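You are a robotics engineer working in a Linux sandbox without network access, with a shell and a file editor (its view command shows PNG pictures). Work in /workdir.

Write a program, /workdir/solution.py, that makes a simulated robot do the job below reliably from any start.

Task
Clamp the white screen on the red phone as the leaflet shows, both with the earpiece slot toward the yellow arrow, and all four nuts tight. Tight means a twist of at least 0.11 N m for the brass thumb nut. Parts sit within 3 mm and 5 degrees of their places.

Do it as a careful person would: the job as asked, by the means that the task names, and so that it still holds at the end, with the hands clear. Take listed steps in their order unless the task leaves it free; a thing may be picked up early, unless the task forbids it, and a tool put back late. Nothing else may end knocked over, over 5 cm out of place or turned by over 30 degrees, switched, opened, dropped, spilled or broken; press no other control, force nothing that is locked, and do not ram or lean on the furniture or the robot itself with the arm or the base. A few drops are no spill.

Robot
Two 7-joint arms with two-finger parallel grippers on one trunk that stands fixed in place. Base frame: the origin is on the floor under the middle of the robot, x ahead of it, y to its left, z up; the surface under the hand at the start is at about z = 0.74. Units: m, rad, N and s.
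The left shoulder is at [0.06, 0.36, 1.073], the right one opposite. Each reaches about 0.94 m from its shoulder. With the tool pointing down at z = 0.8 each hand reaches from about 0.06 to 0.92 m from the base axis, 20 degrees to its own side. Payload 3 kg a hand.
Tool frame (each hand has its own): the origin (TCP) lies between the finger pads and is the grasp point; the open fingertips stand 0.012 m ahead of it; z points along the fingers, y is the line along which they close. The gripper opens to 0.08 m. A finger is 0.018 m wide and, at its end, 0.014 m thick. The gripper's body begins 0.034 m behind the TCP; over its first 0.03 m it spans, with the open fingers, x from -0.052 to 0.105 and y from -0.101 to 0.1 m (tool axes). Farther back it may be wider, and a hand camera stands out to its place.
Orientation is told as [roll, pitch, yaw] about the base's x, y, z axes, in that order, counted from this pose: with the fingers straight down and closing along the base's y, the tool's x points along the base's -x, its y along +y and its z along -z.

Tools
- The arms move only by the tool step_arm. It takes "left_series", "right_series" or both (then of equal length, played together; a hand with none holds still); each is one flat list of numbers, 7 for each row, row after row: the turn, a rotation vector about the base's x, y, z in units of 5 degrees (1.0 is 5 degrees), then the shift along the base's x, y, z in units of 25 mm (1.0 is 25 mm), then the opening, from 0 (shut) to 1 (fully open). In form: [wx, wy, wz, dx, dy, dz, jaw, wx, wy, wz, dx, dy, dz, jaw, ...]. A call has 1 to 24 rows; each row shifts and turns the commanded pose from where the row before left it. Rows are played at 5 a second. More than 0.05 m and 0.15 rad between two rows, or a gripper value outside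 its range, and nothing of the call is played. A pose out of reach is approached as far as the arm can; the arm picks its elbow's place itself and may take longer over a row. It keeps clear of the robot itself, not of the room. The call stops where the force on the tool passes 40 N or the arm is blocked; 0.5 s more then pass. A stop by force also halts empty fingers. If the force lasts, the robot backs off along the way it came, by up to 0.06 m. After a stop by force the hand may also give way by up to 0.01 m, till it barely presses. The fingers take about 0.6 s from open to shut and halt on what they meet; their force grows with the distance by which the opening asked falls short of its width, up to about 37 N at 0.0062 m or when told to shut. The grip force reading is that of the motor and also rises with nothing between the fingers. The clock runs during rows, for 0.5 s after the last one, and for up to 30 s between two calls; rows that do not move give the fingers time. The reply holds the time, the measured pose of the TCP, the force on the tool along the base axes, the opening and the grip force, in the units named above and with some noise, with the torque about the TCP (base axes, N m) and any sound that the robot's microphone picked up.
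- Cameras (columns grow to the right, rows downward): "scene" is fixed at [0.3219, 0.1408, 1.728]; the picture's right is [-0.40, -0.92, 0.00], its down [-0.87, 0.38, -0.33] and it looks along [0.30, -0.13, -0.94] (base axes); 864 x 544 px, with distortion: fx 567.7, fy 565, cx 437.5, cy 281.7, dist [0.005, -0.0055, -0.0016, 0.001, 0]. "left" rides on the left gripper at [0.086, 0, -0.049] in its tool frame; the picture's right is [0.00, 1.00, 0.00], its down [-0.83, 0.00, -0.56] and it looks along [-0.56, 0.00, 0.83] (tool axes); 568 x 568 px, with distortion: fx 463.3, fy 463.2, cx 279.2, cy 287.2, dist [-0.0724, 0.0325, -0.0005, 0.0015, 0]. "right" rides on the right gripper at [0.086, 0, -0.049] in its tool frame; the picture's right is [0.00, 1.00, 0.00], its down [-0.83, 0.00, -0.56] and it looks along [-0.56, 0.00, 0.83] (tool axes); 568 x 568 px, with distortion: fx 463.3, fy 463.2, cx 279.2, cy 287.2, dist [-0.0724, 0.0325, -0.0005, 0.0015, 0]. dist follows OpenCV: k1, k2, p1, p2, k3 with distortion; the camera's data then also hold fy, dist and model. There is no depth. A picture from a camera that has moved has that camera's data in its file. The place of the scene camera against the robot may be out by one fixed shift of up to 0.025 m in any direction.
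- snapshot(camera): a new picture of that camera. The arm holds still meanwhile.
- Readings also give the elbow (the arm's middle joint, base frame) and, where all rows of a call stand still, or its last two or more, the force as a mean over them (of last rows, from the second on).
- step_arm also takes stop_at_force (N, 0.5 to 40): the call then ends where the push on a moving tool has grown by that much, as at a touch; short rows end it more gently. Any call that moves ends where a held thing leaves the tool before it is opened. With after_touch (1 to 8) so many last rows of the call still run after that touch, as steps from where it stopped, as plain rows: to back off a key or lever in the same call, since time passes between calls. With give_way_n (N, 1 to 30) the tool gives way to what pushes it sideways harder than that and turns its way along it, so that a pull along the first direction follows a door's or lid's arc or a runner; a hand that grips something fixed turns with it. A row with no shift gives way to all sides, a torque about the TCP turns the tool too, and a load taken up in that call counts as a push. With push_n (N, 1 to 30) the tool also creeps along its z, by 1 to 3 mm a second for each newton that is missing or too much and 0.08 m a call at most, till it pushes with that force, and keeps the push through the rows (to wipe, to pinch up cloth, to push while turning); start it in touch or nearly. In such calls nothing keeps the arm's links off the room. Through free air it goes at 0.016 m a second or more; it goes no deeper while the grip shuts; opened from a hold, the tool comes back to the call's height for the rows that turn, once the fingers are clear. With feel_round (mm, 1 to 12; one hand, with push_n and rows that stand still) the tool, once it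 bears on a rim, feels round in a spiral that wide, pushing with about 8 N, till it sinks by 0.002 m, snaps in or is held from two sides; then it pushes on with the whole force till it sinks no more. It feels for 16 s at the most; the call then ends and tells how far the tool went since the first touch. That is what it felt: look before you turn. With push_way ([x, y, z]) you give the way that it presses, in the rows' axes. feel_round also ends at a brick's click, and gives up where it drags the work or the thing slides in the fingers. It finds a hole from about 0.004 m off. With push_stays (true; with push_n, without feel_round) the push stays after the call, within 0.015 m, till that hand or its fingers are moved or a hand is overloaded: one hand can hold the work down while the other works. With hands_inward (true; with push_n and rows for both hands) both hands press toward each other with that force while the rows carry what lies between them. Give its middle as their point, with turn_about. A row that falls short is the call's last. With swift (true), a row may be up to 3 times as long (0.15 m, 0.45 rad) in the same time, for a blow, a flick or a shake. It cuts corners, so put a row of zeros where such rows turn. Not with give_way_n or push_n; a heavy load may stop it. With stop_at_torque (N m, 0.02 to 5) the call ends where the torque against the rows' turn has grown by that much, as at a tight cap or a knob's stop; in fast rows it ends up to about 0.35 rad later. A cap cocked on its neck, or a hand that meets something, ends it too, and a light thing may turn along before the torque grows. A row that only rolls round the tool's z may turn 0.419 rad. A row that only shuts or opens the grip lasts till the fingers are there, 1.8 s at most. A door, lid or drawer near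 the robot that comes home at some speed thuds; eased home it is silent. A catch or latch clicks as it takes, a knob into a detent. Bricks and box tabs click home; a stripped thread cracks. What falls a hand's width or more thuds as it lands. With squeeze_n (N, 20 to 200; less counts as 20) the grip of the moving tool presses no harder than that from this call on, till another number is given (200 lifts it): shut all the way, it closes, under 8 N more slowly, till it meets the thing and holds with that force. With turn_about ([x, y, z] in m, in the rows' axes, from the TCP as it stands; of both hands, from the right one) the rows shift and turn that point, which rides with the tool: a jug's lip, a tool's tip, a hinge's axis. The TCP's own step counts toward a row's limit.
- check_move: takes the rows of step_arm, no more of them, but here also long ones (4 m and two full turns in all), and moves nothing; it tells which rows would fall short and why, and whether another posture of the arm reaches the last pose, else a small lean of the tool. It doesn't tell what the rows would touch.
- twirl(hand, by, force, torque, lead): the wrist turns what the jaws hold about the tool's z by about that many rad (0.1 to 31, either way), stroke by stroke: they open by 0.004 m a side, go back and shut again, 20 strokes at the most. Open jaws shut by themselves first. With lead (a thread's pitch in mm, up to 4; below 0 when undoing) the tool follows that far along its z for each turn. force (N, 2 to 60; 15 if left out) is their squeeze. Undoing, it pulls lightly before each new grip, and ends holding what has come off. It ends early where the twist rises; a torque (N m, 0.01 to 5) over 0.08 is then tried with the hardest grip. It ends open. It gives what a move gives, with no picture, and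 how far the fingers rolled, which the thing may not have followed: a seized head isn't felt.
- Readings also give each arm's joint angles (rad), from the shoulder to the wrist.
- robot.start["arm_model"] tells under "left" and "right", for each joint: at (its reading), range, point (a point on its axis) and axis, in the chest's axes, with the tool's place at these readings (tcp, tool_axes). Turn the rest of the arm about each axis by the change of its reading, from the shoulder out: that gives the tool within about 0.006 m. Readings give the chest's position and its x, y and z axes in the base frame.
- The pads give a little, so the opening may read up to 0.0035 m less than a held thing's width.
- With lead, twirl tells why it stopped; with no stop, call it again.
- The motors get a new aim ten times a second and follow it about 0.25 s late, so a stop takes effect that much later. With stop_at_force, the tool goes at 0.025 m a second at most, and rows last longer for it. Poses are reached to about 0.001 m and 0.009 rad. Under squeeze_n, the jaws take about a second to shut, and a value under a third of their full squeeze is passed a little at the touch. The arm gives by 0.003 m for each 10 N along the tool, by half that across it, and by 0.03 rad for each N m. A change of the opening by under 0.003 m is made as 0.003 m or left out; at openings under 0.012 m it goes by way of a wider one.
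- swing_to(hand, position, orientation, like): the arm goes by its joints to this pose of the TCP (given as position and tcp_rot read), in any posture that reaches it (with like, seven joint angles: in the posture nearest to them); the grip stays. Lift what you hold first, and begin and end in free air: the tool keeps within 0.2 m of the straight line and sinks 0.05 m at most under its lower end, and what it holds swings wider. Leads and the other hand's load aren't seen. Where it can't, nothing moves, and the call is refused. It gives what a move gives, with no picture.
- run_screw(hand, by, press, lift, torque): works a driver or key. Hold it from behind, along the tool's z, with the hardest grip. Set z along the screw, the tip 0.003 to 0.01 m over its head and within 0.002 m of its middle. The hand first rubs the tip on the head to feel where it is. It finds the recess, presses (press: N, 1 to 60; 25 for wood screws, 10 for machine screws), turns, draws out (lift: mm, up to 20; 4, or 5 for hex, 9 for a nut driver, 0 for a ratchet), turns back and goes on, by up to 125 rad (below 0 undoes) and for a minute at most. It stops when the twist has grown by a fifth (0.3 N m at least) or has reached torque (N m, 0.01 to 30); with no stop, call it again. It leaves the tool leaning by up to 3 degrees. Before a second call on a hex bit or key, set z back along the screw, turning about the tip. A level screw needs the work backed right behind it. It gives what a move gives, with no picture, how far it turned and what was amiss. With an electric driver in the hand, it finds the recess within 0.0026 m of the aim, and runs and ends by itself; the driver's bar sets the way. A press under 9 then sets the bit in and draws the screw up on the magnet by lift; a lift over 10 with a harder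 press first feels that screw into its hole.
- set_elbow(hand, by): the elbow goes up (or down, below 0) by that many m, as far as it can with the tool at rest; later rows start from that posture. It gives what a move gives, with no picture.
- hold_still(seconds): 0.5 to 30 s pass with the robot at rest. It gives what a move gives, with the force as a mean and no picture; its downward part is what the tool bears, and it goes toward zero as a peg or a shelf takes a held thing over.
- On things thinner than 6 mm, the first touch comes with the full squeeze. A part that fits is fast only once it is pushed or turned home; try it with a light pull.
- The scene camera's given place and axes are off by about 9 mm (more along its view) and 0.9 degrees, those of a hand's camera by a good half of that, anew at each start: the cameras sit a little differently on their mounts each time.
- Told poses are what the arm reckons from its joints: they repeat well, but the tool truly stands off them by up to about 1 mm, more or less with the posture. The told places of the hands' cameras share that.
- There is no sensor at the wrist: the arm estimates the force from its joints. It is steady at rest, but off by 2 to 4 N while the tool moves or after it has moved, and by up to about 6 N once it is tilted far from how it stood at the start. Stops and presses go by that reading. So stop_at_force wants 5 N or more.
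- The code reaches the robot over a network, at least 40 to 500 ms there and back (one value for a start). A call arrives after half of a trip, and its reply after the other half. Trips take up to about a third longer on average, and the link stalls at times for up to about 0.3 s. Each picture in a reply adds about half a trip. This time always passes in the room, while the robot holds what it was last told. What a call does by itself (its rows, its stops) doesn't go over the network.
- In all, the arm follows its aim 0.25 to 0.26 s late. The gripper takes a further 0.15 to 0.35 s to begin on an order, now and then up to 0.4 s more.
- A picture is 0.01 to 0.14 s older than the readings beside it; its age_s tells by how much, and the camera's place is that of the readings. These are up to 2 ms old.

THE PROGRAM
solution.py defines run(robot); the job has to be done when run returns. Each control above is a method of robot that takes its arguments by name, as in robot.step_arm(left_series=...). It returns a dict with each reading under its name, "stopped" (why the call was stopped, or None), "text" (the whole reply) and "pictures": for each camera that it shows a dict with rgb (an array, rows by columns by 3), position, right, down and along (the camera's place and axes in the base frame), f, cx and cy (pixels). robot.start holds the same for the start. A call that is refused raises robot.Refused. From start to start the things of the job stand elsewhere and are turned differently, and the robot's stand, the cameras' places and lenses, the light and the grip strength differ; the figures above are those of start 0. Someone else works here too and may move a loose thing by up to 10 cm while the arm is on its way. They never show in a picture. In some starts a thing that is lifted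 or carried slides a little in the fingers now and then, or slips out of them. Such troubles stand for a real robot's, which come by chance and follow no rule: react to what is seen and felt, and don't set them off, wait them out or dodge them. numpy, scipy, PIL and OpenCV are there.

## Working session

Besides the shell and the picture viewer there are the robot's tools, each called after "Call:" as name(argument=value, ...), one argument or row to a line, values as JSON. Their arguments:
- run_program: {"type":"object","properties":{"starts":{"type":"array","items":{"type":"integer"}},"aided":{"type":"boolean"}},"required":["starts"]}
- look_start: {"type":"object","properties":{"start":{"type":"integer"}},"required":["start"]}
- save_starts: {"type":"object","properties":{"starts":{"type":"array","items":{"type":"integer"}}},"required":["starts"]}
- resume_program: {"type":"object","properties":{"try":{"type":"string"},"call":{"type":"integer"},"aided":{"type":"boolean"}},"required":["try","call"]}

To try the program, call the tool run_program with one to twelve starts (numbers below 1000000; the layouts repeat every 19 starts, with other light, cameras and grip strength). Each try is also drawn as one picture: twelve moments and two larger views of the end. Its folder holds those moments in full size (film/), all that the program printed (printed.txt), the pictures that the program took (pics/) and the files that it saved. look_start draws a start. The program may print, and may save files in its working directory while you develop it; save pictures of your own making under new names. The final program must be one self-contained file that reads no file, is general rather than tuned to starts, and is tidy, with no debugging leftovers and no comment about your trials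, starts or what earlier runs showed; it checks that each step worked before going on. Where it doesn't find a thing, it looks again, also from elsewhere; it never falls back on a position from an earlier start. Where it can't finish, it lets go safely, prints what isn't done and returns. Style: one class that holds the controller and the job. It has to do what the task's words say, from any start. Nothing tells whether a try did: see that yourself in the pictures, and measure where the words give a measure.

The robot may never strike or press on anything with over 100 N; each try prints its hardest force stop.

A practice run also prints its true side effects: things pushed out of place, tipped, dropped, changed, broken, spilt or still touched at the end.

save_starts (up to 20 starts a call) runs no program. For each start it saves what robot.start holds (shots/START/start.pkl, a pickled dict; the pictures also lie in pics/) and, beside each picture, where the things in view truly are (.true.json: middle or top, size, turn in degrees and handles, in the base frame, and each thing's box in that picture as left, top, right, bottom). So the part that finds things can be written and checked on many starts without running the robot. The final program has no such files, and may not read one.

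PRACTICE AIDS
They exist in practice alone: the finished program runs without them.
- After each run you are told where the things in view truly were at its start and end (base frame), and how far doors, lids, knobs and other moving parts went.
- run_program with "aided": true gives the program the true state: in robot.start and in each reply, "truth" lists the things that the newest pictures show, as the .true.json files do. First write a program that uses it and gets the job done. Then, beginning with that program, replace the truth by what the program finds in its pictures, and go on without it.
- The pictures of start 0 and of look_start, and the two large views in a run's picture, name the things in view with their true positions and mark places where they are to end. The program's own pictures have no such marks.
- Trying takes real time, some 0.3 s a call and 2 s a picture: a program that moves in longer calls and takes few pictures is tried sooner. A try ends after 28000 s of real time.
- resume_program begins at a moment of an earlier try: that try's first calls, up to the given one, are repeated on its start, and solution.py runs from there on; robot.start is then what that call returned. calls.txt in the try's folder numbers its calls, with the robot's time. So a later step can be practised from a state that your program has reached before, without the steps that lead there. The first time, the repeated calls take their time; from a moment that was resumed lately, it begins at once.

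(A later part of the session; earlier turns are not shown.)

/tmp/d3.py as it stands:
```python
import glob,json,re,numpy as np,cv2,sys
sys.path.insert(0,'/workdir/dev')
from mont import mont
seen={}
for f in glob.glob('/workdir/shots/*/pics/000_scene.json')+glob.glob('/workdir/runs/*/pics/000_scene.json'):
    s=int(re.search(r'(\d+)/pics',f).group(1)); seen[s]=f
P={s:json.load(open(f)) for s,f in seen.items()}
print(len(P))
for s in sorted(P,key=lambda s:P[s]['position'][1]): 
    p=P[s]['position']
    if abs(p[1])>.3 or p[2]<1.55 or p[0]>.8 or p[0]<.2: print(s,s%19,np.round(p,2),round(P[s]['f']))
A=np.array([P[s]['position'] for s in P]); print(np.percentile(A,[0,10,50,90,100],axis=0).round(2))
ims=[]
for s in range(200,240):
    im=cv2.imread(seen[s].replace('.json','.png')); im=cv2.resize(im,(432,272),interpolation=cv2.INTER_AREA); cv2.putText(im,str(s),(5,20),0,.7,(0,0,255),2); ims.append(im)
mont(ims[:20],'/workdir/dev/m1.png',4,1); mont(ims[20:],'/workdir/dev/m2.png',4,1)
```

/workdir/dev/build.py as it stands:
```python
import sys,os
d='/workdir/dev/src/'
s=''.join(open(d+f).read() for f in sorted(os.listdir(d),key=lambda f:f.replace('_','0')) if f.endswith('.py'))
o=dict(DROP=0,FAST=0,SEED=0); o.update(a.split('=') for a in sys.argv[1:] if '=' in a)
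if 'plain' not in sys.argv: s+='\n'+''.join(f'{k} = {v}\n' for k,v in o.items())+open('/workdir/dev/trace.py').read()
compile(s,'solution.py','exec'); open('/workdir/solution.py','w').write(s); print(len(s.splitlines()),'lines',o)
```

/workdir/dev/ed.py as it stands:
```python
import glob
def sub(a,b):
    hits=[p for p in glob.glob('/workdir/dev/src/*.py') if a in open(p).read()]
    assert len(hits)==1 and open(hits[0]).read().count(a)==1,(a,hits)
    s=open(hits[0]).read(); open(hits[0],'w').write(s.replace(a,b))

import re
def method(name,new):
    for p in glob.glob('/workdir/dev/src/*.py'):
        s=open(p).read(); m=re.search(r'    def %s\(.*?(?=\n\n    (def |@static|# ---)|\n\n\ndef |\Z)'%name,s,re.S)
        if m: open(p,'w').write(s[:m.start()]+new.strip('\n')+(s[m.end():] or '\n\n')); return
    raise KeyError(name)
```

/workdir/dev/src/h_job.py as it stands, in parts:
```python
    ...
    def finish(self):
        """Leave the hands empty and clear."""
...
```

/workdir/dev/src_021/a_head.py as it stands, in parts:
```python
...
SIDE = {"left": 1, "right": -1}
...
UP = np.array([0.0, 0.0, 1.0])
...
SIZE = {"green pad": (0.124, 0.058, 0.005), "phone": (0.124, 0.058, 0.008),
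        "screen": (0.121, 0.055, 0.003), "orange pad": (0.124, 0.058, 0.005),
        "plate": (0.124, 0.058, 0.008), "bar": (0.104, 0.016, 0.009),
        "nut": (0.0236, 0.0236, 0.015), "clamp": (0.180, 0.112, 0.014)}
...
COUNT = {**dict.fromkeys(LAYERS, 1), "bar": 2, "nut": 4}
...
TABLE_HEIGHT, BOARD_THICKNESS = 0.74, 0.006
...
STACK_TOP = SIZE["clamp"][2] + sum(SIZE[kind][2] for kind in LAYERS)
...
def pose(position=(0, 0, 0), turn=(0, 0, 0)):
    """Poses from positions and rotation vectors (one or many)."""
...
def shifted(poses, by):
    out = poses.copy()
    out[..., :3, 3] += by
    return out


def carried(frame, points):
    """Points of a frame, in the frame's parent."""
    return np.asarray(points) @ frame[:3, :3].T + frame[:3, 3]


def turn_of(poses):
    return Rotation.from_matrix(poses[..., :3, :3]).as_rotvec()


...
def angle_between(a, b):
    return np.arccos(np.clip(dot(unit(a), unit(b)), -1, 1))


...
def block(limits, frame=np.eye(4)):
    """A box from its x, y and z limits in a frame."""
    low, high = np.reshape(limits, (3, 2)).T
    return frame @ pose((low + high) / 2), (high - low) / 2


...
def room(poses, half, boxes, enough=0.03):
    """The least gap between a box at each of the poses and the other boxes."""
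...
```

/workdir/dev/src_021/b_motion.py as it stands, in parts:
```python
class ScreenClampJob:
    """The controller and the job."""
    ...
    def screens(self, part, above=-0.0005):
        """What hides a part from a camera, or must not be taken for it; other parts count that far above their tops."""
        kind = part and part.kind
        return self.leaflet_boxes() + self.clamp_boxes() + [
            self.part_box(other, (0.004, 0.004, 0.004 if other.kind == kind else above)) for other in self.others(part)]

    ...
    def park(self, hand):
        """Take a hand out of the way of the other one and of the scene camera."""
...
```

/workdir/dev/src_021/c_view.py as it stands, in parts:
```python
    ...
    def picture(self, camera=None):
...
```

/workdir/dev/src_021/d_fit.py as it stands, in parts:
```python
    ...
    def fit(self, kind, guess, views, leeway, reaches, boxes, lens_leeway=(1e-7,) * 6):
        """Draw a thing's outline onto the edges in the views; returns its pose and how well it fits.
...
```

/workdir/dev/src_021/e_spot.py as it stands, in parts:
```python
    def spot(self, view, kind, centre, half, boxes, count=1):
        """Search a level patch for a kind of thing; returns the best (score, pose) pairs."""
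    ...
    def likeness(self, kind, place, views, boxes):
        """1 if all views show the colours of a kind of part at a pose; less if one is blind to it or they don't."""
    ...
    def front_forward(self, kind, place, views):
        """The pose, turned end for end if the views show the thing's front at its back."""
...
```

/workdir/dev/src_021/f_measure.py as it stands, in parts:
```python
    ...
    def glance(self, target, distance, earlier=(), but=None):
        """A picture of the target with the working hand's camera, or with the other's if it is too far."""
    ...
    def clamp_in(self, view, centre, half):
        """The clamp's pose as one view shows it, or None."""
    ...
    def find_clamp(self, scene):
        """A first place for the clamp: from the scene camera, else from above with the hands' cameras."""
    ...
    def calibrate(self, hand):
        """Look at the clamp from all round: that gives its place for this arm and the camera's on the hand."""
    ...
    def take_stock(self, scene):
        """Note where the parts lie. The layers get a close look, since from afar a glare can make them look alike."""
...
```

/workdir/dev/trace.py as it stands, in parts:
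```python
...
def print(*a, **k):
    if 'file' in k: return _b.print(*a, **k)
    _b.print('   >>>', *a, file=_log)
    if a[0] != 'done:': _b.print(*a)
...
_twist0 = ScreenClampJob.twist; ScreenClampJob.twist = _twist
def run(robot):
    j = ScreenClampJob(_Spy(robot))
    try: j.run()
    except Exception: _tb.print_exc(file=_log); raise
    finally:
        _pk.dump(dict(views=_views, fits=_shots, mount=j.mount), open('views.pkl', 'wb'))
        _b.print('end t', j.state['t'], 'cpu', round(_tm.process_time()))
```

View /workdir/dev/m1.png

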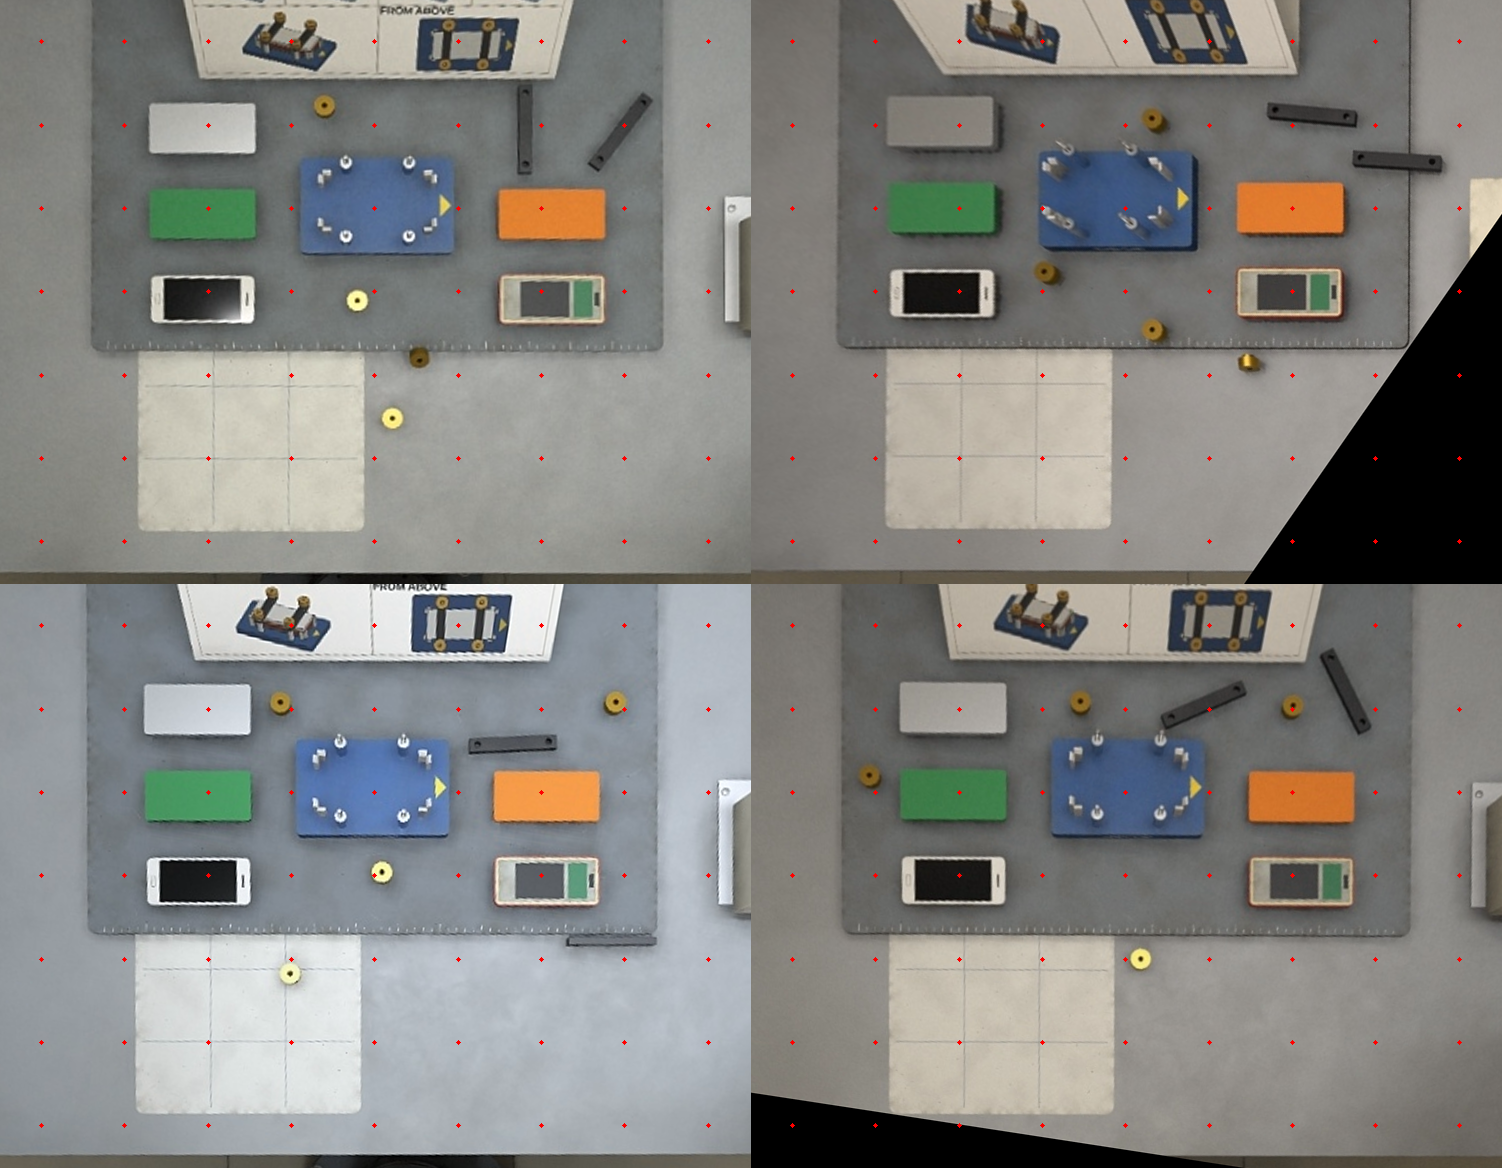

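```bash
cd /workdir && cat > /tmp/e1.py <<'E'
import sys; sys.path.insert(0,'/workdir/dev')
from ed import sub, method
sub('''NEXT_STATION = (''','''PALE_CLOTH = (-0.285, -0.015, -0.385, -0.17, -0.1, 0.0)
NEXT_STATION = (''')
sub('''        """Level poses on the bare bench with room around them, in the clamp's frame, the handiest first."""''',
'''        """Level poses on the bare bench with room around them, in the clamp's frame, the handiest first.

        A pale part is hard to make out on the pale cloth.
        """''')
sub('''                + 0.03 * (yaw % (np.pi / 2) > 0.1))
''','''                + 0.03 * (yaw % (np.pi / 2) > 0.1))
        if part.kind in ("screen", "plate"):
            cost += 0.2 * (room(spots, half, [block(PALE_CLOTH)]) < 0)
''')
method('candidates','''
    def candidates(self, kind, patches, but=None):
        """Likely places of a kind of part in wide views, the best first, in the clamp's frame."""
        boxes, found, places = self.screens(but, 0.004), [], []
        for view, centre, half in patches:
            centre = carried(self.clamp, (*centre, 0.006 if kind == "bar" else 0.011))
            for score, place in self.spot(view, kind, centre, half, boxes, COUNT[kind] + (3 if len(patches) == 1 else 1)):
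                place, support = self.fit(kind, shifted(place, -0.002 * UP), [view], (1e-4, 1e-4, 0.1, 0.01, 0.01, 0.002),
                                          (0.005, 0.004, 0.003, 0.002), boxes)
                place = self.front_forward(kind, place, [view])
                if score > 0.3 and support > (0.35 if kind == "bar" else 0.2):
                    score *= support * self.likeness(kind, place, [view], boxes) ** 2
                    found.append((score, np.linalg.inv(self.clamp) @ place))
        half = np.array(SIZE[kind]) / 2
        for _, place in sorted(found, key=lambda hit: -hit[0]):
            if not places or room(place[None], half, [(other, half) for other in places])[0] > -0.003:
                places.append(place)
        return places
''')
method('overview','''
    def from_above(self):
        """The bench as the scene camera sees it with the arms parked: a view, and the middle and half size of a patch."""
        if self.hand:
            self.park(self.hand)
        return self.picture("scene"), (0, -0.06), (0.31, 0.43)

    def sweep(self):
        """The bench as the hands' cameras see it, patch by patch."""
        for x, y in product(np.array([0.25, 0.0, -0.25]) * (-1 if self.hand == "left" else 1), (0.03, -0.17)):
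            view = self.glance(carried(self.clamp, (x, y, 0)), 0.36)
            if view:
                yield view, (x, y), (0.18, 0.18)
''')
method('likely_places','''
    def likely_places(self, part):
        """Where a lost part may be: as seen from above, on top of the clamp, and as the hands' cameras see it."""
        if self.overhead:
            yield from self.candidates(part.kind, [self.from_above()], part)[:2]
        yield from self.candidates(part.kind, list(self.sweep()), part)[:2]
        yield pose(STACK_TOP * UP)
        for patch in self.sweep():
            yield from self.candidates(part.kind, [patch], part)[:2]
''')
E
grep -n "overview\|candidates\|take_stock\|find_clamp" dev/src/*.py dev/trace.py dev/t*.py | cut -c1-150
```

```text
dev/src/f_measure.py:108:    def candidates(self, view, kind, centre, half, but=None):
dev/src/f_measure.py:121:    def overview(self):
dev/src/f_measure.py:128:        yield from self.candidates(self.overview(), part.kind, carried(self.clamp, (0, -0.06, 0)), (0.33, 0.44), part)[:2]
dev/src/f_measure.py:134:                yield from self.candidates(view, part.kind, stop, (0.2, 0.2), part)[:2]
dev/src/f_measure.py:158:    def find_clamp(self, scene):
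dev/src/f_measure.py:244:        self.find_clamp(scene)
dev/src/f_measure.py:251:        self.take_stock(scene)
dev/src/f_measure.py:257:    def take_stock(self, scene):
dev/src/f_measure.py:260:            places = self.candidates(scene, kind, carried(self.clamp, (0, -0.05, 0)), (0.29, 0.42))
```

```bash
cd /workdir && python3 - <<'E'
s=open('/tmp/e1.py').read()
s=s[:s.index("method('overview'")]
s+='''
method('overview',\'\'\'
    def from_above(self):
        """The bench as the scene camera sees it with the arms parked: a view, and the middle and half size of a patch."""
        if self.hand:
            self.park(self.hand)
        return [(self.picture("scene"), (0, -0.06), (0.31, 0.42))]

    def sweep(self, distance):
        """The bench as the hands' cameras see it, patch by patch."""
        stops = list(product(np.array([0.25, 0.0, -0.25]) * (-1 if self.hand == "left" else 1), (0.03, -0.2)))
        views = [self.glance(carried(self.clamp, (*stop, 0)), distance) for stop in stops]
        return [(view, stop, (0.2, 0.18)) for view, stop in zip(views, stops) if view]
\'\'\')
method('likely_places',\'\'\'
    def likely_places(self, part):
        """Where a lost part may be: as seen from above, on top of the clamp, and as the hands' cameras see it."""
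        if self.overhead:
            yield from self.candidates(part.kind, self.from_above(), part)[:2]
        yield pose(STACK_TOP * UP)
        for distance in (0.36, 0.3):
            yield from self.candidates(part.kind, self.sweep(distance), part)[:5]
\'\'\')
sub(\'\'\'        self.clamp = None
\'\'\',\'\'\'        # A scene camera that looks in from one side has an arm in its way; the hands' cameras then stand in for it.
        self.overhead = angle_between(robot.start["pictures"]["scene"]["position"] - BENCH, UP) < 0.52
        self.clamp = None
\'\'\')
sub(\'\'\'TABLE_HEIGHT, BOARD_THICKNESS = 0.74, 0.006
\'\'\',\'\'\'BOARD_THICKNESS = 0.006
\'\'\')
sub(\'\'\'UP = np.array([0.0, 0.0, 1.0])
\'\'\',\'\'\'# The middle of the bench in front of it.
BENCH = np.array([0.68, 0.0, 0.74])
UP = np.array([0.0, 0.0, 1.0])
\'\'\')
sub(\'\'\'        level = TABLE_HEIGHT + BOARD_THICKNESS
        middle = np.array([0.68, 0.0, level + SIZE["clamp"][2]])
        place = self.clamp_in(scene, middle, (0.3, 0.45))
\'\'\',\'\'\'        middle = BENCH + (BOARD_THICKNESS + SIZE["clamp"][2]) * UP
        place = self.clamp_in(scene, middle, (0.3, 0.45)) if self.overhead else None
\'\'\')
sub("self.clamp = pose((*place[:2, 3], level), turn_of(place))","self.clamp = pose((*place[:2, 3], BENCH[2] + BOARD_THICKNESS), turn_of(place))")
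sub("self.take_stock(scene)","self.take_stock(self.from_above() if self.overhead else self.sweep(0.36))")
sub("def take_stock(self, scene):","def take_stock(self, patches):")
sub("places = self.candidates(scene, kind, carried(self.clamp, (0, -0.05, 0)), (0.29, 0.42))","places = self.candidates(kind, patches)")
'''
open('/tmp/e1.py','w').write(s)
E
python3 /tmp/e1.py; cat >> /tmp/d3.py <<'E'
a=np.sort([np.arctan2(np.hypot(p[0]-.68,p[1]),p[2]-.74) for p in A]); print(a[-22:].round(2))
E
python3 /tmp/d3.py | tail -2; sed -n '/def survey/,/def note_rest/p' dev/src/f_measure.py
```

```text
[0.39 0.4  0.4  0.4  0.4  0.41 0.42 0.42 0.43 0.44 0.44 0.45 0.46 0.47
 0.57 0.75 0.77 0.96 1.01 1.02 1.1  1.14]
    def survey(self):
        """Find the clamp, correct all three cameras on it, and take stock of the parts."""
        for hand in SIDE:
            self.park(hand)
        scene = self.picture("scene")
        self.find_clamp(scene)
        for hand in sorted(SIDE, key=lambda hand: -SIDE[hand] * self.clamp[1, 3]):
            self.calibrate(hand)
        place = self.clamp_in(scene, carried(self.clamp, (0, 0, SIZE["clamp"][2])), (0.16, 0.16))
        if place is not None:
            eye = self.eye(scene)
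            self.lens["scene"] = np.linalg.inv(eye) @ self.clamp @ np.linalg.inv(place) @ eye
        self.take_stock(self.from_above() if self.overhead else self.sweep(0.36))

    def note_rest(self, layer):
```

```bash
cd /workdir && cat > /tmp/e1.py <<'E'
import sys; sys.path.insert(0,'/workdir/dev')
from ed import sub, method
method('survey','''
    def survey(self):
        """Find the clamp, correct the cameras on it, and take stock of the parts."""
        for hand in SIDE:
            self.park(hand)
        scene = self.picture("scene")
        self.find_clamp(scene)
        for hand in sorted(SIDE, key=lambda hand: -SIDE[hand] * self.clamp[1, 3]):
            self.calibrate(hand)
        if not self.overhead:
            return self.take_stock(self.sweep(0.36))
        place = self.clamp_in(scene, carried(self.clamp, (0, 0, SIZE["clamp"][2])), (0.16, 0.16))
        if place is not None:
            eye = self.eye(scene)
            self.lens["scene"] = np.linalg.inv(eye) @ self.clamp @ np.linalg.inv(place) @ eye
        self.take_stock([(scene, *WHOLE_BENCH)])
''')
method('from_above','''
    def from_above(self):
        """The bench as the scene camera sees it with the arms parked."""
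        if self.hand:
            self.park(self.hand)
        return [(self.picture("scene"), *WHOLE_BENCH)]
''')
sub('''PALE_CLOTH = (''','''# A patch to search: its middle, and its half size along the base's axes.
WHOLE_BENCH = (0, -0.06), (0.31, 0.42)
PALE_CLOTH = (''')
sub('''"""Likely places of a kind of part in wide views, the best first, in the clamp's frame."""''','''"""Likely places of a kind of part in patches of wide views, the best first, in the clamp's frame."""''')
E
python3 /tmp/e1.py
sed -i 's/o=dict(DROP=0,FAST=0,SEED=0)/o=dict(DROP=0,FAST=0,SEED=0,STOP=0)/' dev/build.py
python3 - <<'E'
p='/workdir/dev/trace.py'; s=open(p).read()
s=s.replace("def run(robot):","""if STOP:
    ScreenClampJob.run = lambda j: (setattr(j, 'overhead', j.overhead and STOP != 2), j.survey(), j.finish())
def run(robot):""")
open(p,'w').write(s)
E
python3 dev/build.py STOP=2; cat dev/truth.py
```

```text
1926 lines {'DROP': 0, 'FAST': 0, 'SEED': 0, 'STOP': '2'}
import json,os,re
CL={**{k:(.669,0) for k in (0,4,7,10,11)},**{k:(.669,.05) for k in (2,6,9,13,14,15,16,17)},3:(.669,.1),8:(.669,-.05),12:(.669,-.05),5:(.719,0),1:(.769,.15),18:(.769,.1)}
NAMES={'green rubber pad':'green pad','red phone body':'phone','white phone screen':'screen','orange rubber pad':'orange pad','aluminium pressure plate':'plate','black clamp bar':'bar','brass thumb nut':'nut'}
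def layout(s):
    s%=19; T={}
    for ss in [x for x in list(range(23))+[37,39,1001,1002] if x%19==s]:
        for c in ('scene','left','right'):
            for t in json.load(open(f'/workdir/shots/{ss}/pics/000_{c}.true.json'))['things']:
                if t['name'] in NAMES: T[(t['name'],tuple(round(x,2) for x in t['centre'][:2]))]=dict(t,kind=NAMES[t['name']])
    return CL[s],list(T.values())
def start_number(): return int(re.search(r'start(\d+)',os.getcwd()).group(1))
if __name__=='__main__': print([len(layout(s)[1]) for s in range(19)])
```

Call:
run_program(
  starts=[201,206,211,232,237,239,104,1,222,208,214,227],
  aided=true,
)

```text
start 201: the program ran to its end; ended at 210 s after 76 calls; force stops 0; side effects: none; picture: runs/024_start201/film.png
truly, at the start (base frame, m): green rubber pad middle [0.659, 0.205, 0.756], turned -90.0 degrees; red phone body middle [0.559, -0.205, 0.758], turned -90.0 degrees; white phone screen middle [0.559, 0.205, 0.756], turned -90.0 degrees; orange rubber pad middle [0.659, -0.205, 0.756], turned -90.0 degrees; aluminium pressure plate middle [0.759, 0.205, 0.758], turned -90.0 degrees; black clamp bar middle [0.722, -0.309, 0.75], turned 86.0 degrees; black clamp bar middle [0.748, -0.219, 0.75], turned 37.0 degrees; brass thumb nut middle [0.519, -0.041, 0.753], turned -36.0 degrees; brass thumb nut middle [0.575, 0.085, 0.753], turned -113.0 degrees; brass thumb nut middle [0.77, -0.038, 0.753], turned 159.0 degrees; brass thumb nut middle [0.493, -0.26, 0.751], turned -108.0 degrees; blue screen clamp middle [0.669, 0.0, 0.777], turned -90.0 degrees
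truly, at the end (base frame, m): green rubber pad middle [0.659, 0.205, 0.756], turned -90.0 degrees; red phone body middle [0.559, -0.205, 0.758], turned -90.0 degrees; white phone screen middle [0.559, 0.205, 0.756], turned -90.0 degrees; orange rubber pad middle [0.659, -0.205, 0.756], turned -90.0 degrees; aluminium pressure plate middle [0.759, 0.205, 0.758], turned -90.0 degrees; black clamp bar middle [0.722, -0.309, 0.75], turned 86.0 degrees; black clamp bar middle [0.748, -0.219, 0.75], turned 37.0 degrees; brass thumb nut middle [0.519, -0.041, 0.753], turned -36.0 degrees; brass thumb nut middle [0.575, 0.085, 0.753], turned -113.0 degrees; brass thumb nut middle [0.77, -0.038, 0.753], turned 159.0 degrees; brass thumb nut middle [0.493, -0.26, 0.751], turned -108.0 degrees; blue slim plug middle [0.457, -0.62, 0.744], turned -90.0 degrees; black barrel plug middle [0.458, -0.556, 0.745], turned -90.0 degrees; blue wide plug middle [0.458, -0.672, 0.744], turned -90.0 degrees; blue lead middle [0.353, -0.646, 0.742]; black barrel plug middle [0.458, -0.504, 0.745], turned -90.0 degrees
end t 209.5 cpu 30

start 206: the program ran to its end; ended at 166 s after 71 calls; force stops 0; side effects: none; picture: runs/024_start206/film.png
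truly, at the start (base frame, m): green rubber pad middle [0.659, 0.255, 0.756], turned -90.0 degrees; red phone body middle [0.559, -0.155, 0.758], turned -90.0 degrees; white phone screen middle [0.559, 0.255, 0.756], turned -90.0 degrees; orange rubber pad middle [0.659, -0.155, 0.756], turned -90.0 degrees; aluminium pressure plate middle [0.759, 0.255, 0.758], turned -90.0 degrees; black clamp bar middle [0.761, -0.125, 0.75], turned -90.0 degrees; black clamp bar middle [0.634, -0.266, 0.75], turned 94.0 degrees; brass thumb nut middle [0.554, 0.134, 0.753], turned 90.0 degrees; brass thumb nut middle [0.57, 0.073, 0.753], turned -2.0 degrees; brass thumb nut middle [0.511, 0.008, 0.753], turned -31.0 degrees; brass thumb nut middle [0.787, 0.088, 0.753], turned -28.0 degrees; blue screen clamp middle [0.669, 0.05, 0.777], turned -90.0 degrees; grey work board middle [0.759, 0.05, 0.747], turned -90.0 degrees
truly, at the end (base frame, m): green rubber pad middle [0.659, 0.255, 0.756], turned -90.0 degrees; red phone body middle [0.559, -0.155, 0.758], turned -90.0 degrees; white phone screen middle [0.559, 0.255, 0.756], turned -90.0 degrees; orange rubber pad middle [0.659, -0.155, 0.756], turned -90.0 degrees; aluminium pressure plate middle [0.759, 0.255, 0.758], turned -90.0 degrees; black clamp bar middle [0.761, -0.125, 0.75], turned -90.0 degrees; black clamp bar middle [0.634, -0.266, 0.75], turned 93.0 degrees; brass thumb nut middle [0.554, 0.134, 0.753], turned 90.0 degrees; brass thumb nut middle [0.57, 0.073, 0.753], turned -2.0 degrees; brass thumb nut middle [0.511, 0.008, 0.753], turned -31.0 degrees; brass thumb nut middle [0.787, 0.088, 0.753], turned -28.0 degrees; blue wide plug middle [0.458, -0.622, 0.744], turned -90.0 degrees; blue slim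 plug middle [0.457, -0.57, 0.744], turned -90.0 degrees; blue lead middle [0.352, -0.596, 0.742]; red slim plug middle [0.457, -0.686, 0.744], turned -90.0 degrees; black barrel plug middle [0.458, -0.506, 0.745], turned -90.0 degrees
end t 165.4 cpu 30

start 211: the program ran to its end; ended at 274 s after 95 calls; force stops 0; side effects: none; picture: runs/024_start211/film.png
truly, at the start (base frame, m): green rubber pad middle [0.659, 0.255, 0.756], turned -90.0 degrees; red phone body middle [0.559, -0.155, 0.758], turned -90.0 degrees; white phone screen middle [0.559, 0.255, 0.756], turned -90.0 degrees; orange rubber pad middle [0.659, -0.155, 0.756], turned -90.0 degrees; aluminium pressure plate middle [0.759, 0.255, 0.758], turned -90.0 degrees; black clamp bar middle [0.684, -0.274, 0.75], turned -90.0 degrees; black clamp bar middle [0.489, -0.224, 0.748], turned 12.0 degrees; brass thumb nut middle [0.773, 0.093, 0.753], turned 6.0 degrees; brass thumb nut middle [0.486, 0.042, 0.75], turned 80.0 degrees; brass thumb nut middle [0.556, 0.087, 0.753], turned -108.0 degrees; brass thumb nut middle [0.79, -0.236, 0.754], turned -140.0 degrees; blue screen clamp middle [0.669, 0.05, 0.777], turned -90.0 degrees; grey work board middle [0.759, 0.05, 0.747], turned -90.0 degrees; black barrel plug middle [0.458, -0.454, 0.745], turned -90.0 degrees; leaflet middle [0.918, 0.05, 0.879], turned -90.0 degrees
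truly, at the end (base frame, m): red phone body middle [0.559, -0.155, 0.758], turned -90.0 degrees; black clamp bar middle [0.489, -0.224, 0.748], turned 12.0 degrees; blue wide plug middle [0.458, -0.622, 0.744], turned -90.0 degrees; blue slim plug middle [0.457, -0.57, 0.744], turned -90.0 degrees; blue lead middle [0.353, -0.596, 0.742]; red slim plug middle [0.457, -0.686, 0.744], turned -90.0 degrees; black barrel plug middle [0.458, -0.506, 0.745], turned -90.0 degrees; red lead middle [0.352, -0.712, 0.742]; black lead middle [0.352, -0.48, 0.742]; red wide plug middle [0.458, -0.738, 0.744], turned -90.0 degrees; black barrel plug middle [0.458, -0.454, 0.745], turned -90.0 degrees; white wide plug middle [0.458, -0.802, 0.744], turned -90.0 degrees
end t 274.3 cpu 134

start 232: the program ran to its end; ended at 188 s after 75 calls; force stops 0; side effects: none; picture: runs/024_start232/film.png
truly, at the start (base frame, m): green rubber pad middle [0.659, 0.205, 0.756], turned -90.0 degrees; red phone body middle [0.559, -0.205, 0.758], turned -90.0 degrees; white phone screen middle [0.559, 0.205, 0.756], turned -90.0 degrees; orange rubber pad middle [0.659, -0.205, 0.756], turned -90.0 degrees; aluminium pressure plate middle [0.759, 0.205, 0.758], turned -90.0 degrees; black clamp bar middle [0.781, -0.074, 0.75], turned 168.0 degrees; black clamp bar middle [0.811, -0.31, 0.75], turned -144.0 degrees; brass thumb nut middle [0.416, -0.05, 0.747], turned 88.0 degrees; brass thumb nut middle [0.768, 0.045, 0.753], turned -105.0 degrees; brass thumb nut middle [0.593, 0.118, 0.753], turned -169.0 degrees; brass thumb nut middle [0.491, -0.124, 0.75], turned 145.0 degrees; blue screen clamp middle [0.669, 0.0, 0.777], turned -90.0 degrees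; grey work board middle [0.759, 0.0, 0.747], turned -90.0 degrees
truly, at the end (base frame, m): green rubber pad middle [0.659, 0.205, 0.756], turned -90.0 degrees; red phone body middle [0.559, -0.205, 0.758], turned -90.0 degrees; white phone screen middle [0.559, 0.205, 0.756], turned -90.0 degrees; orange rubber pad middle [0.659, -0.205, 0.756], turned -90.0 degrees; aluminium pressure plate middle [0.759, 0.205, 0.758], turned -90.0 degrees; black clamp bar middle [0.781, -0.074, 0.75], turned 168.0 degrees; black clamp bar middle [0.811, -0.31, 0.75], turned -144.0 degrees; brass thumb nut middle [0.416, -0.05, 0.747], turned 88.0 degrees; brass thumb nut middle [0.768, 0.045, 0.753], turned -105.0 degrees; brass thumb nut middle [0.593, 0.118, 0.753], turned -169.0 degrees; brass thumb nut middle [0.491, -0.124, 0.75], turned 145.0 degrees; blue slim plug middle [0.457, -0.62, 0.744], turned -90.0 degrees; black barrel plug middle [0.458, -0.556, 0.745], turned -90.0 degrees; blue wide plug middle [0.458, -0.672, 0.744], turned -90.0 degrees; blue lead middle [0.352, -0.646, 0.742]; black barrel plug middle [0.458, -0.504, 0.745], turned -90.0 degrees
end t 187.7 cpu 31

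start 237: the program ran to its end; ended at 167 s after 73 calls; force stops 0; side effects: none; picture: runs/024_start237/film.png
truly, at the start (base frame, m): green rubber pad middle [0.659, 0.255, 0.756], turned -90.0 degrees; red phone body middle [0.559, -0.155, 0.758], turned -90.0 degrees; white phone screen middle [0.559, 0.255, 0.756], turned -90.0 degrees; orange rubber pad middle [0.659, -0.155, 0.756], turned -90.0 degrees; aluminium pressure plate middle [0.759, 0.255, 0.758], turned -90.0 degrees; black clamp bar middle [0.761, -0.125, 0.75], turned -90.0 degrees; black clamp bar middle [0.775, -0.28, 0.75], turned -144.0 degrees; brass thumb nut middle [0.501, 0.045, 0.753], turned 49.0 degrees; brass thumb nut middle [0.761, 0.123, 0.753], turned 107.0 degrees; brass thumb nut middle [0.754, 0.058, 0.753], turned 161.0 degrees; brass thumb nut middle [0.524, -0.008, 0.753], turned -91.0 degrees; blue screen clamp middle [0.669, 0.05, 0.777], turned -90.0 degrees; grey work board middle [0.759, 0.05, 0.747], turned -90.0 degrees; leaflet middle [0.918, 0.05, 0.879], turned -90.0 degrees
truly, at the end (base frame, m): green rubber pad middle [0.659, 0.255, 0.756], turned -90.0 degrees; red phone body middle [0.559, -0.155, 0.758], turned -90.0 degrees; white phone screen middle [0.559, 0.255, 0.756], turned -90.0 degrees; orange rubber pad middle [0.659, -0.155, 0.756], turned -90.0 degrees; aluminium pressure plate middle [0.759, 0.255, 0.758], turned -90.0 degrees; black clamp bar middle [0.761, -0.125, 0.75], turned -90.0 degrees; black clamp bar middle [0.775, -0.28, 0.75], turned -144.0 degrees; brass thumb nut middle [0.501, 0.045, 0.753], turned 49.0 degrees; brass thumb nut middle [0.761, 0.123, 0.753], turned 107.0 degrees; brass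 thumb nut middle [0.754, 0.058, 0.753], turned 161.0 degrees; brass thumb nut middle [0.524, -0.008, 0.753], turned -91.0 degrees; blue wide plug middle [0.458, -0.622, 0.744], turned -90.0 degrees; blue slim plug middle [0.457, -0.57, 0.744], turned -90.0 degrees; blue lead middle [0.352, -0.596, 0.742]; red slim plug middle [0.457, -0.686, 0.744], turned -90.0 degrees; black barrel plug middle [0.458, -0.506, 0.745], turned -90.0 degrees
end t 167.1 cpu 31

start 239: the program ran to its end; ended at 180 s after 75 calls; force stops 0; side effects: none; picture: runs/024_start239/film.png
truly, at the start (base frame, m): green rubber pad middle [0.659, 0.205, 0.756], turned -90.0 degrees; red phone body middle [0.559, -0.205, 0.758], turned -90.0 degrees; white phone screen middle [0.559, 0.205, 0.756], turned -90.0 degrees; orange rubber pad middle [0.659, -0.205, 0.756], turned -90.0 degrees; aluminium pressure plate middle [0.759, 0.205, 0.758], turned -90.0 degrees; black clamp bar middle [0.722, -0.309, 0.75], turned 86.0 degrees; black clamp bar middle [0.748, -0.219, 0.75], turned 37.0 degrees; brass thumb nut middle [0.519, -0.041, 0.753], turned -36.0 degrees; brass thumb nut middle [0.575, 0.085, 0.753], turned -113.0 degrees; brass thumb nut middle [0.77, -0.038, 0.753], turned 159.0 degrees; brass thumb nut middle [0.493, -0.26, 0.751], turned -108.0 degrees; blue screen clamp middle [0.669, 0.0, 0.777], turned -90.0 degrees; grey work board middle [0.759, 0.0, 0.747], turned -90.0 degrees
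truly, at the end (base frame, m): green rubber pad middle [0.659, 0.205, 0.756], turned -90.0 degrees; red phone body middle [0.559, -0.205, 0.758], turned -90.0 degrees; white phone screen middle [0.559, 0.205, 0.756], turned -90.0 degrees; orange rubber pad middle [0.659, -0.205, 0.756], turned -90.0 degrees; aluminium pressure plate middle [0.759, 0.205, 0.758], turned -90.0 degrees; black clamp bar middle [0.722, -0.309, 0.75], turned 86.0 degrees; black clamp bar middle [0.748, -0.219, 0.75], turned 37.0 degrees; brass thumb nut middle [0.519, -0.041, 0.753], turned -36.0 degrees; brass thumb nut middle [0.575, 0.085, 0.753], turned -113.0 degrees; brass thumb nut middle [0.77, -0.038, 0.753], turned 159.0 degrees; blue slim plug middle [0.457, -0.62, 0.744], turned -90.0 degrees; black barrel plug middle [0.458, -0.556, 0.745], turned -90.0 degrees; blue wide plug middle [0.458, -0.672, 0.744], turned -90.0 degrees; blue lead middle [0.353, -0.646, 0.742]; black barrel plug middle [0.458, -0.504, 0.745], turned -90.0 degrees; black lead middle [0.352, -0.53, 0.742]
end t 180.2 cpu 31

start 104: the program ran to its end; ended at 172 s after 71 calls; force stops 0; side effects: none; picture: runs/024_start104/film.png
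truly, at the start (base frame, m): green rubber pad middle [0.659, 0.255, 0.756], turned -90.0 degrees; red phone body middle [0.559, -0.155, 0.758], turned -90.0 degrees; white phone screen middle [0.559, 0.255, 0.756], turned -90.0 degrees; orange rubber pad middle [0.659, -0.155, 0.756], turned -90.0 degrees; aluminium pressure plate middle [0.759, 0.255, 0.758], turned -90.0 degrees; black clamp bar middle [0.761, -0.125, 0.75], turned -90.0 degrees; black clamp bar middle [0.775, -0.28, 0.75], turned -144.0 degrees; brass thumb nut middle [0.501, 0.045, 0.753], turned 49.0 degrees; brass thumb nut middle [0.761, 0.123, 0.753], turned 107.0 degrees; brass thumb nut middle [0.754, 0.058, 0.753], turned 161.0 degrees; brass thumb nut middle [0.524, -0.008, 0.753], turned -91.0 degrees; blue screen clamp middle [0.669, 0.05, 0.777], turned -90.0 degrees; grey work board middle [0.759, 0.05, 0.747], turned -90.0 degrees; leaflet middle [0.918, 0.05, 0.879], turned -90.0 degrees
truly, at the end (base frame, m): green rubber pad middle [0.659, 0.255, 0.756], turned -90.0 degrees; red phone body middle [0.559, -0.155, 0.758], turned -90.0 degrees; white phone screen middle [0.559, 0.255, 0.756], turned -90.0 degrees; orange rubber pad middle [0.659, -0.155, 0.756], turned -90.0 degrees; aluminium pressure plate middle [0.759, 0.255, 0.758], turned -90.0 degrees; brass thumb nut middle [0.501, 0.045, 0.753], turned 49.0 degrees; brass thumb nut middle [0.524, -0.008, 0.753], turned -91.0 degrees; blue wide plug middle [0.458, -0.622, 0.744], turned -90.0 degrees; blue slim plug middle [0.457, -0.57, 0.744], turned -90.0 degrees; blue lead middle [0.352, -0.596, 0.742]; red slim plug middle [0.457, -0.686, 0.744], turned -90.0 degrees; black barrel plug middle [0.458, -0.506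, 0.745], turned -90.0 degrees; red lead middle [0.352, -0.712, 0.742]; black lead middle [0.352, -0.48, 0.742]; red wide plug middle [0.458, -0.738, 0.744], turned -90.0 degrees; black barrel plug middle [0.458, -0.454, 0.745], turned -90.0 degrees
end t 172.2 cpu 30

start 1: the program ran to its end; ended at 163 s after 69 calls; force stops 0; side effects: none; picture: runs/024_start1/film.png
truly, at the start (base frame, m): green rubber pad middle [0.759, 0.355, 0.756], turned -90.0 degrees; red phone body middle [0.659, -0.055, 0.758], turned -90.0 degrees; white phone screen middle [0.659, 0.355, 0.756], turned -90.0 degrees; orange rubber pad middle [0.759, -0.055, 0.756], turned -90.0 degrees; aluminium pressure plate middle [0.859, 0.355, 0.758], turned -90.0 degrees; black clamp bar middle [0.873, -0.077, 0.75], turned 175.0 degrees; black clamp bar middle [0.818, -0.178, 0.75], turned 177.0 degrees; brass thumb nut middle [0.615, 0.105, 0.753], turned 0.0 degrees; brass thumb nut middle [0.863, 0.107, 0.753], turned 28.0 degrees; brass thumb nut middle [0.683, 0.232, 0.753], turned 41.0 degrees; brass thumb nut middle [0.58, -0.004, 0.751], turned 95.0 degrees; red lead middle [0.452, -0.612, 0.742]; blue lead middle [0.453, -0.496, 0.742]; red slim plug middle [0.557, -0.586, 0.744], turned -90.0 degrees; blue wide plug middle [0.558, -0.522, 0.744], turned -90.0 degrees; red wide plug middle [0.558, -0.638, 0.744], turned -90.0 degrees
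truly, at the end (base frame, m): green rubber pad middle [0.759, 0.355, 0.756], turned -90.0 degrees; red phone body middle [0.659, -0.055, 0.758], turned -90.0 degrees; white phone screen middle [0.659, 0.355, 0.756], turned -90.0 degrees; orange rubber pad middle [0.759, -0.055, 0.756], turned -90.0 degrees; aluminium pressure plate middle [0.859, 0.355, 0.758], turned -90.0 degrees; black clamp bar middle [0.873, -0.077, 0.75], turned 175.0 degrees; black clamp bar middle [0.818, -0.178, 0.75], turned 177.0 degrees; brass thumb nut middle [0.615, 0.105, 0.753], turned 0.0 degrees; brass thumb nut middle [0.863, 0.107, 0.753], turned 28.0 degrees; brass thumb nut middle [0.683, 0.232, 0.753], turned 41.0 degrees; brass thumb nut middle [0.58, -0.004, 0.751], turned 95.0 degrees; red lead middle [0.452, -0.612, 0.742]; blue lead middle [0.453, -0.496, 0.742]; red slim plug middle [0.557, -0.586, 0.744], turned -90.0 degrees; red wide plug middle [0.558, -0.638, 0.744], turned -90.0 degrees; blue wide plug middle [0.558, -0.522, 0.744], turned -90.0 degrees
end t 162.8 cpu 32

start 222: the program crashed; ended at 370 s after 106 calls; force stops 0; side effects: none; picture: runs/024_start222/film.png
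truly, at the start (base frame, m): green rubber pad middle [0.659, 0.255, 0.756], turned -90.0 degrees; red phone body middle [0.559, -0.155, 0.758], turned -90.0 degrees; white phone screen middle [0.559, 0.255, 0.756], turned -90.0 degrees; orange rubber pad middle [0.659, -0.155, 0.756], turned -90.0 degrees; aluminium pressure plate middle [0.759, 0.255, 0.758], turned -90.0 degrees; black clamp bar middle [0.723, -0.116, 0.75], turned -177.0 degrees; black clamp bar middle [0.489, -0.234, 0.748], turned 178.0 degrees; brass thumb nut middle [0.768, 0.158, 0.753], turned -65.0 degrees; brass thumb nut middle [0.451, 0.148, 0.747], turned 26.0 degrees; brass thumb nut middle [0.569, 0.039, 0.753], turned 11.0 degrees; brass thumb nut middle [0.769, -0.236, 0.753], turned 47.0 degrees; blue screen clamp middle [0.669, 0.05, 0.777], turned -90.0 degrees; grey work board middle [0.759, 0.05, 0.747], turned -90.0 degrees; leaflet middle [0.918, 0.05, 0.879], turned -90.0 degrees; black barrel plug middle [0.458, -0.454, 0.745], turned -90.0 degrees
truly, at the end (base frame, m): green rubber pad middle [0.659, 0.255, 0.756], turned -90.0 degrees; red phone body middle [0.559, -0.155, 0.758], turned -90.0 degrees; white phone screen middle [0.559, 0.255, 0.756], turned -90.0 degrees; orange rubber pad middle [0.659, -0.155, 0.756], turned -90.0 degrees; aluminium pressure plate middle [0.759, 0.255, 0.758], turned -90.0 degrees; black clamp bar middle [0.723, -0.116, 0.75], turned -177.0 degrees; black clamp bar middle [0.489, -0.234, 0.748], turned 178.0 degrees; brass thumb nut middle [0.768, 0.158, 0.753], turned -65.0 degrees; brass thumb nut middle [0.569, 0.039, 0.753], turned 11.0 degrees; brass thumb nut middle [0.769, -0.236, 0.753], turned 47.0 degrees; blue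 wide plug middle [0.458, -0.622, 0.744], turned -90.0 degrees; blue slim plug middle [0.457, -0.57, 0.744], turned -90.0 degrees; blue lead middle [0.353, -0.596, 0.742]; red slim plug middle [0.457, -0.686, 0.744], turned -90.0 degrees; black barrel plug middle [0.458, -0.506, 0.745], turned -90.0 degrees; red lead middle [0.352, -0.712, 0.742]
end t 369.6 cpu 213
Traceback (most recent call last):
  File "solution.py", line 1922, in run
    try: j.run()
         ~~~~~^^
  File "solution.py", line 1919, in <lambda>
    ScreenClampJob.run = lambda j: (setattr(j, 'overhead', j.overhead and STOP != 2), j.survey(), j.finish())
                                                                                      ~~~~~~~~^^
  File "solution.py", line 1816, in g
    try: r = f(j, *a, **k)
             ~^^^^^^^^^^^^
  File "solution.py", line 1039, in survey
    return self.take_stock(self.sweep(0.36))
           ~~~~~~~~~~~~~~~^^^^^^^^^^^^^^^^^^
  File "solution.py", line 1066, in take_stock
    self.search(part)
    ~~~~~~~~~~~^^^^^^
  File "solution.py", line 1816, in g
    try: r = f(j, *a, **k)
             ~^^^^^^^^^^^^
  File "solution.py", line 936, in search
    raise LookupError(f"the {part.kind} is not to be found")
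LookupError: the bar is not to be found

start 208: the program ran to its end; ended at 147 s after 69 calls; force stops 0; side effects: none; picture: runs/024_start208/film.png
truly, at the start (base frame, m): green rubber pad middle [0.759, 0.305, 0.756], turned -90.0 degrees; red phone body middle [0.659, -0.105, 0.758], turned -90.0 degrees; white phone screen middle [0.659, 0.305, 0.756], turned -90.0 degrees; orange rubber pad middle [0.759, -0.105, 0.756], turned -90.0 degrees; aluminium pressure plate middle [0.859, 0.305, 0.758], turned -90.0 degrees; black clamp bar middle [0.867, -0.199, 0.75], turned -94.0 degrees; black clamp bar middle [0.862, -0.064, 0.75], turned 170.0 degrees; brass thumb nut middle [0.66, 0.139, 0.753], turned 39.0 degrees; brass thumb nut middle [0.605, 0.049, 0.753], turned -133.0 degrees; brass thumb nut middle [0.558, 0.101, 0.747], turned 62.0 degrees; brass thumb nut middle [0.602, -0.161, 0.753], turned 111.0 degrees; blue lead middle [0.452, -0.546, 0.742]; red lead middle [0.452, -0.662, 0.742]; blue wide plug middle [0.558, -0.572, 0.744], turned -90.0 degrees; red slim plug middle [0.557, -0.636, 0.744], turned -90.0 degrees; blue slim plug middle [0.557, -0.52, 0.744], turned -90.0 degrees
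truly, at the end (base frame, m): green rubber pad middle [0.759, 0.305, 0.756], turned -90.0 degrees; red phone body middle [0.659, -0.105, 0.758], turned -90.0 degrees; white phone screen middle [0.659, 0.305, 0.756], turned -90.0 degrees; orange rubber pad middle [0.759, -0.105, 0.756], turned -90.0 degrees; aluminium pressure plate middle [0.859, 0.305, 0.758], turned -90.0 degrees; black clamp bar middle [0.867, -0.199, 0.75], turned -94.0 degrees; black clamp bar middle [0.862, -0.064, 0.75], turned 170.0 degrees; brass thumb nut middle [0.66, 0.139, 0.753], turned 39.0 degrees; brass thumb nut middle [0.605, 0.049, 0.753], turned -133.0 degrees; brass thumb nut middle [0.558, 0.101, 0.747], turned 62.0 degrees; brass thumb nut middle [0.602, -0.161, 0.753], turned 111.0 degrees; blue lead middle [0.452, -0.546, 0.742]; red lead middle [0.452, -0.662, 0.742]; blue wide plug middle [0.558, -0.572, 0.744], turned -90.0 degrees; red slim plug middle [0.557, -0.636, 0.744], turned -90.0 degrees; blue slim plug middle [0.557, -0.52, 0.744], turned -90.0 degrees
end t 146.8 cpu 30

start 214: the program ran to its end; ended at 155 s after 71 calls; force stops 0; side effects: none; picture: runs/024_start214/film.png
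truly, at the start (base frame, m): green rubber pad middle [0.709, 0.205, 0.756], turned -90.0 degrees; red phone body middle [0.609, -0.205, 0.758], turned -90.0 degrees; white phone screen middle [0.609, 0.205, 0.756], turned -90.0 degrees; orange rubber pad middle [0.709, -0.205, 0.756], turned -90.0 degrees; aluminium pressure plate middle [0.809, 0.205, 0.758], turned -90.0 degrees; black clamp bar middle [0.898, -0.282, 0.75], turned -169.0 degrees; black clamp bar middle [0.78, -0.31, 0.75], turned -98.0 degrees; brass thumb nut middle [0.632, 0.084, 0.753], turned 110.0 degrees; brass thumb nut middle [0.604, 0.028, 0.753], turned 90.0 degrees; brass thumb nut middle [0.528, 0.001, 0.747], turned 81.0 degrees; brass thumb nut middle [0.823, -0.248, 0.753], turned 95.0 degrees; blue screen clamp middle [0.719, 0.0, 0.777], turned -90.0 degrees; grey work board middle [0.809, 0.0, 0.747], turned -90.0 degrees
truly, at the end (base frame, m): green rubber pad middle [0.709, 0.205, 0.756], turned -90.0 degrees; red phone body middle [0.609, -0.205, 0.758], turned -90.0 degrees; white phone screen middle [0.609, 0.205, 0.756], turned -90.0 degrees; orange rubber pad middle [0.709, -0.205, 0.756], turned -90.0 degrees; aluminium pressure plate middle [0.809, 0.205, 0.758], turned -90.0 degrees; black clamp bar middle [0.898, -0.282, 0.75], turned -169.0 degrees; black clamp bar middle [0.78, -0.31, 0.75], turned -98.0 degrees; brass thumb nut middle [0.632, 0.084, 0.753], turned 110.0 degrees; brass thumb nut middle [0.604, 0.028, 0.753], turned 90.0 degrees; brass thumb nut middle [0.528, 0.001, 0.747], turned 81.0 degrees; brass thumb nut middle [0.823, -0.248, 0.753], turned 95.0 degrees; blue lead middle [0.403, -0.646, 0.742]; black lead middle [0.402, -0.53,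 0.742]; blue slim plug middle [0.507, -0.62, 0.744], turned -90.0 degrees; black barrel plug middle [0.508, -0.556, 0.745], turned -90.0 degrees; blue wide plug middle [0.508, -0.672, 0.744], turned -90.0 degrees
end t 155.1 cpu 30

start 227: the program ran to its end; ended at 156 s after 68 calls; force stops 0; side effects: none; picture: runs/024_start227/film.png
truly, at the start (base frame, m): green rubber pad middle [0.759, 0.305, 0.756], turned -90.0 degrees; red phone body middle [0.659, -0.105, 0.758], turned -90.0 degrees; white phone screen middle [0.659, 0.305, 0.756], turned -90.0 degrees; orange rubber pad middle [0.759, -0.105, 0.756], turned -90.0 degrees; aluminium pressure plate middle [0.859, 0.305, 0.758], turned -90.0 degrees; black clamp bar middle [0.867, -0.199, 0.75], turned -94.0 degrees; black clamp bar middle [0.862, -0.064, 0.75], turned 170.0 degrees; brass thumb nut middle [0.66, 0.139, 0.753], turned 39.0 degrees; brass thumb nut middle [0.605, 0.049, 0.753], turned -133.0 degrees; brass thumb nut middle [0.558, 0.101, 0.747], turned 62.0 degrees; brass thumb nut middle [0.602, -0.161, 0.753], turned 111.0 degrees; black barrel plug middle [0.558, -0.404, 0.745], turned -90.0 degrees; black barrel plug middle [0.558, -0.456, 0.745], turned -90.0 degrees; black lead middle [0.452, -0.43, 0.742]; blue screen clamp middle [0.769, 0.1, 0.777], turned -90.0 degrees; blue slim plug middle [0.557, -0.52, 0.744], turned -90.0 degrees
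truly, at the end (base frame, m): green rubber pad middle [0.759, 0.305, 0.756], turned -90.0 degrees; red phone body middle [0.659, -0.105, 0.758], turned -90.0 degrees; white phone screen middle [0.659, 0.305, 0.756], turned -90.0 degrees; orange rubber pad middle [0.759, -0.105, 0.756], turned -90.0 degrees; aluminium pressure plate middle [0.859, 0.305, 0.758], turned -90.0 degrees; black clamp bar middle [0.867, -0.199, 0.75], turned -94.0 degrees; black clamp bar middle [0.862, -0.064, 0.75], turned 170.0 degrees; brass thumb nut middle [0.66, 0.139, 0.753], turned 39.0 degrees; brass thumb nut middle [0.605, 0.049, 0.753], turned -133.0 degrees; brass thumb nut middle [0.558, 0.101, 0.747], turned 62.0 degrees; brass thumb nut middle [0.602, -0.161, 0.753], turned 111.0 degrees; blue lead middle [0.453, -0.546, 0.742]; red lead middle [0.452, -0.662, 0.742]; blue wide plug middle [0.558, -0.572, 0.744], turned -90.0 degrees; red slim plug middle [0.557, -0.636, 0.744], turned -90.0 degrees; blue slim plug middle [0.557, -0.52, 0.744], turned -90.0 degrees
end t 155.9 cpu 32
```

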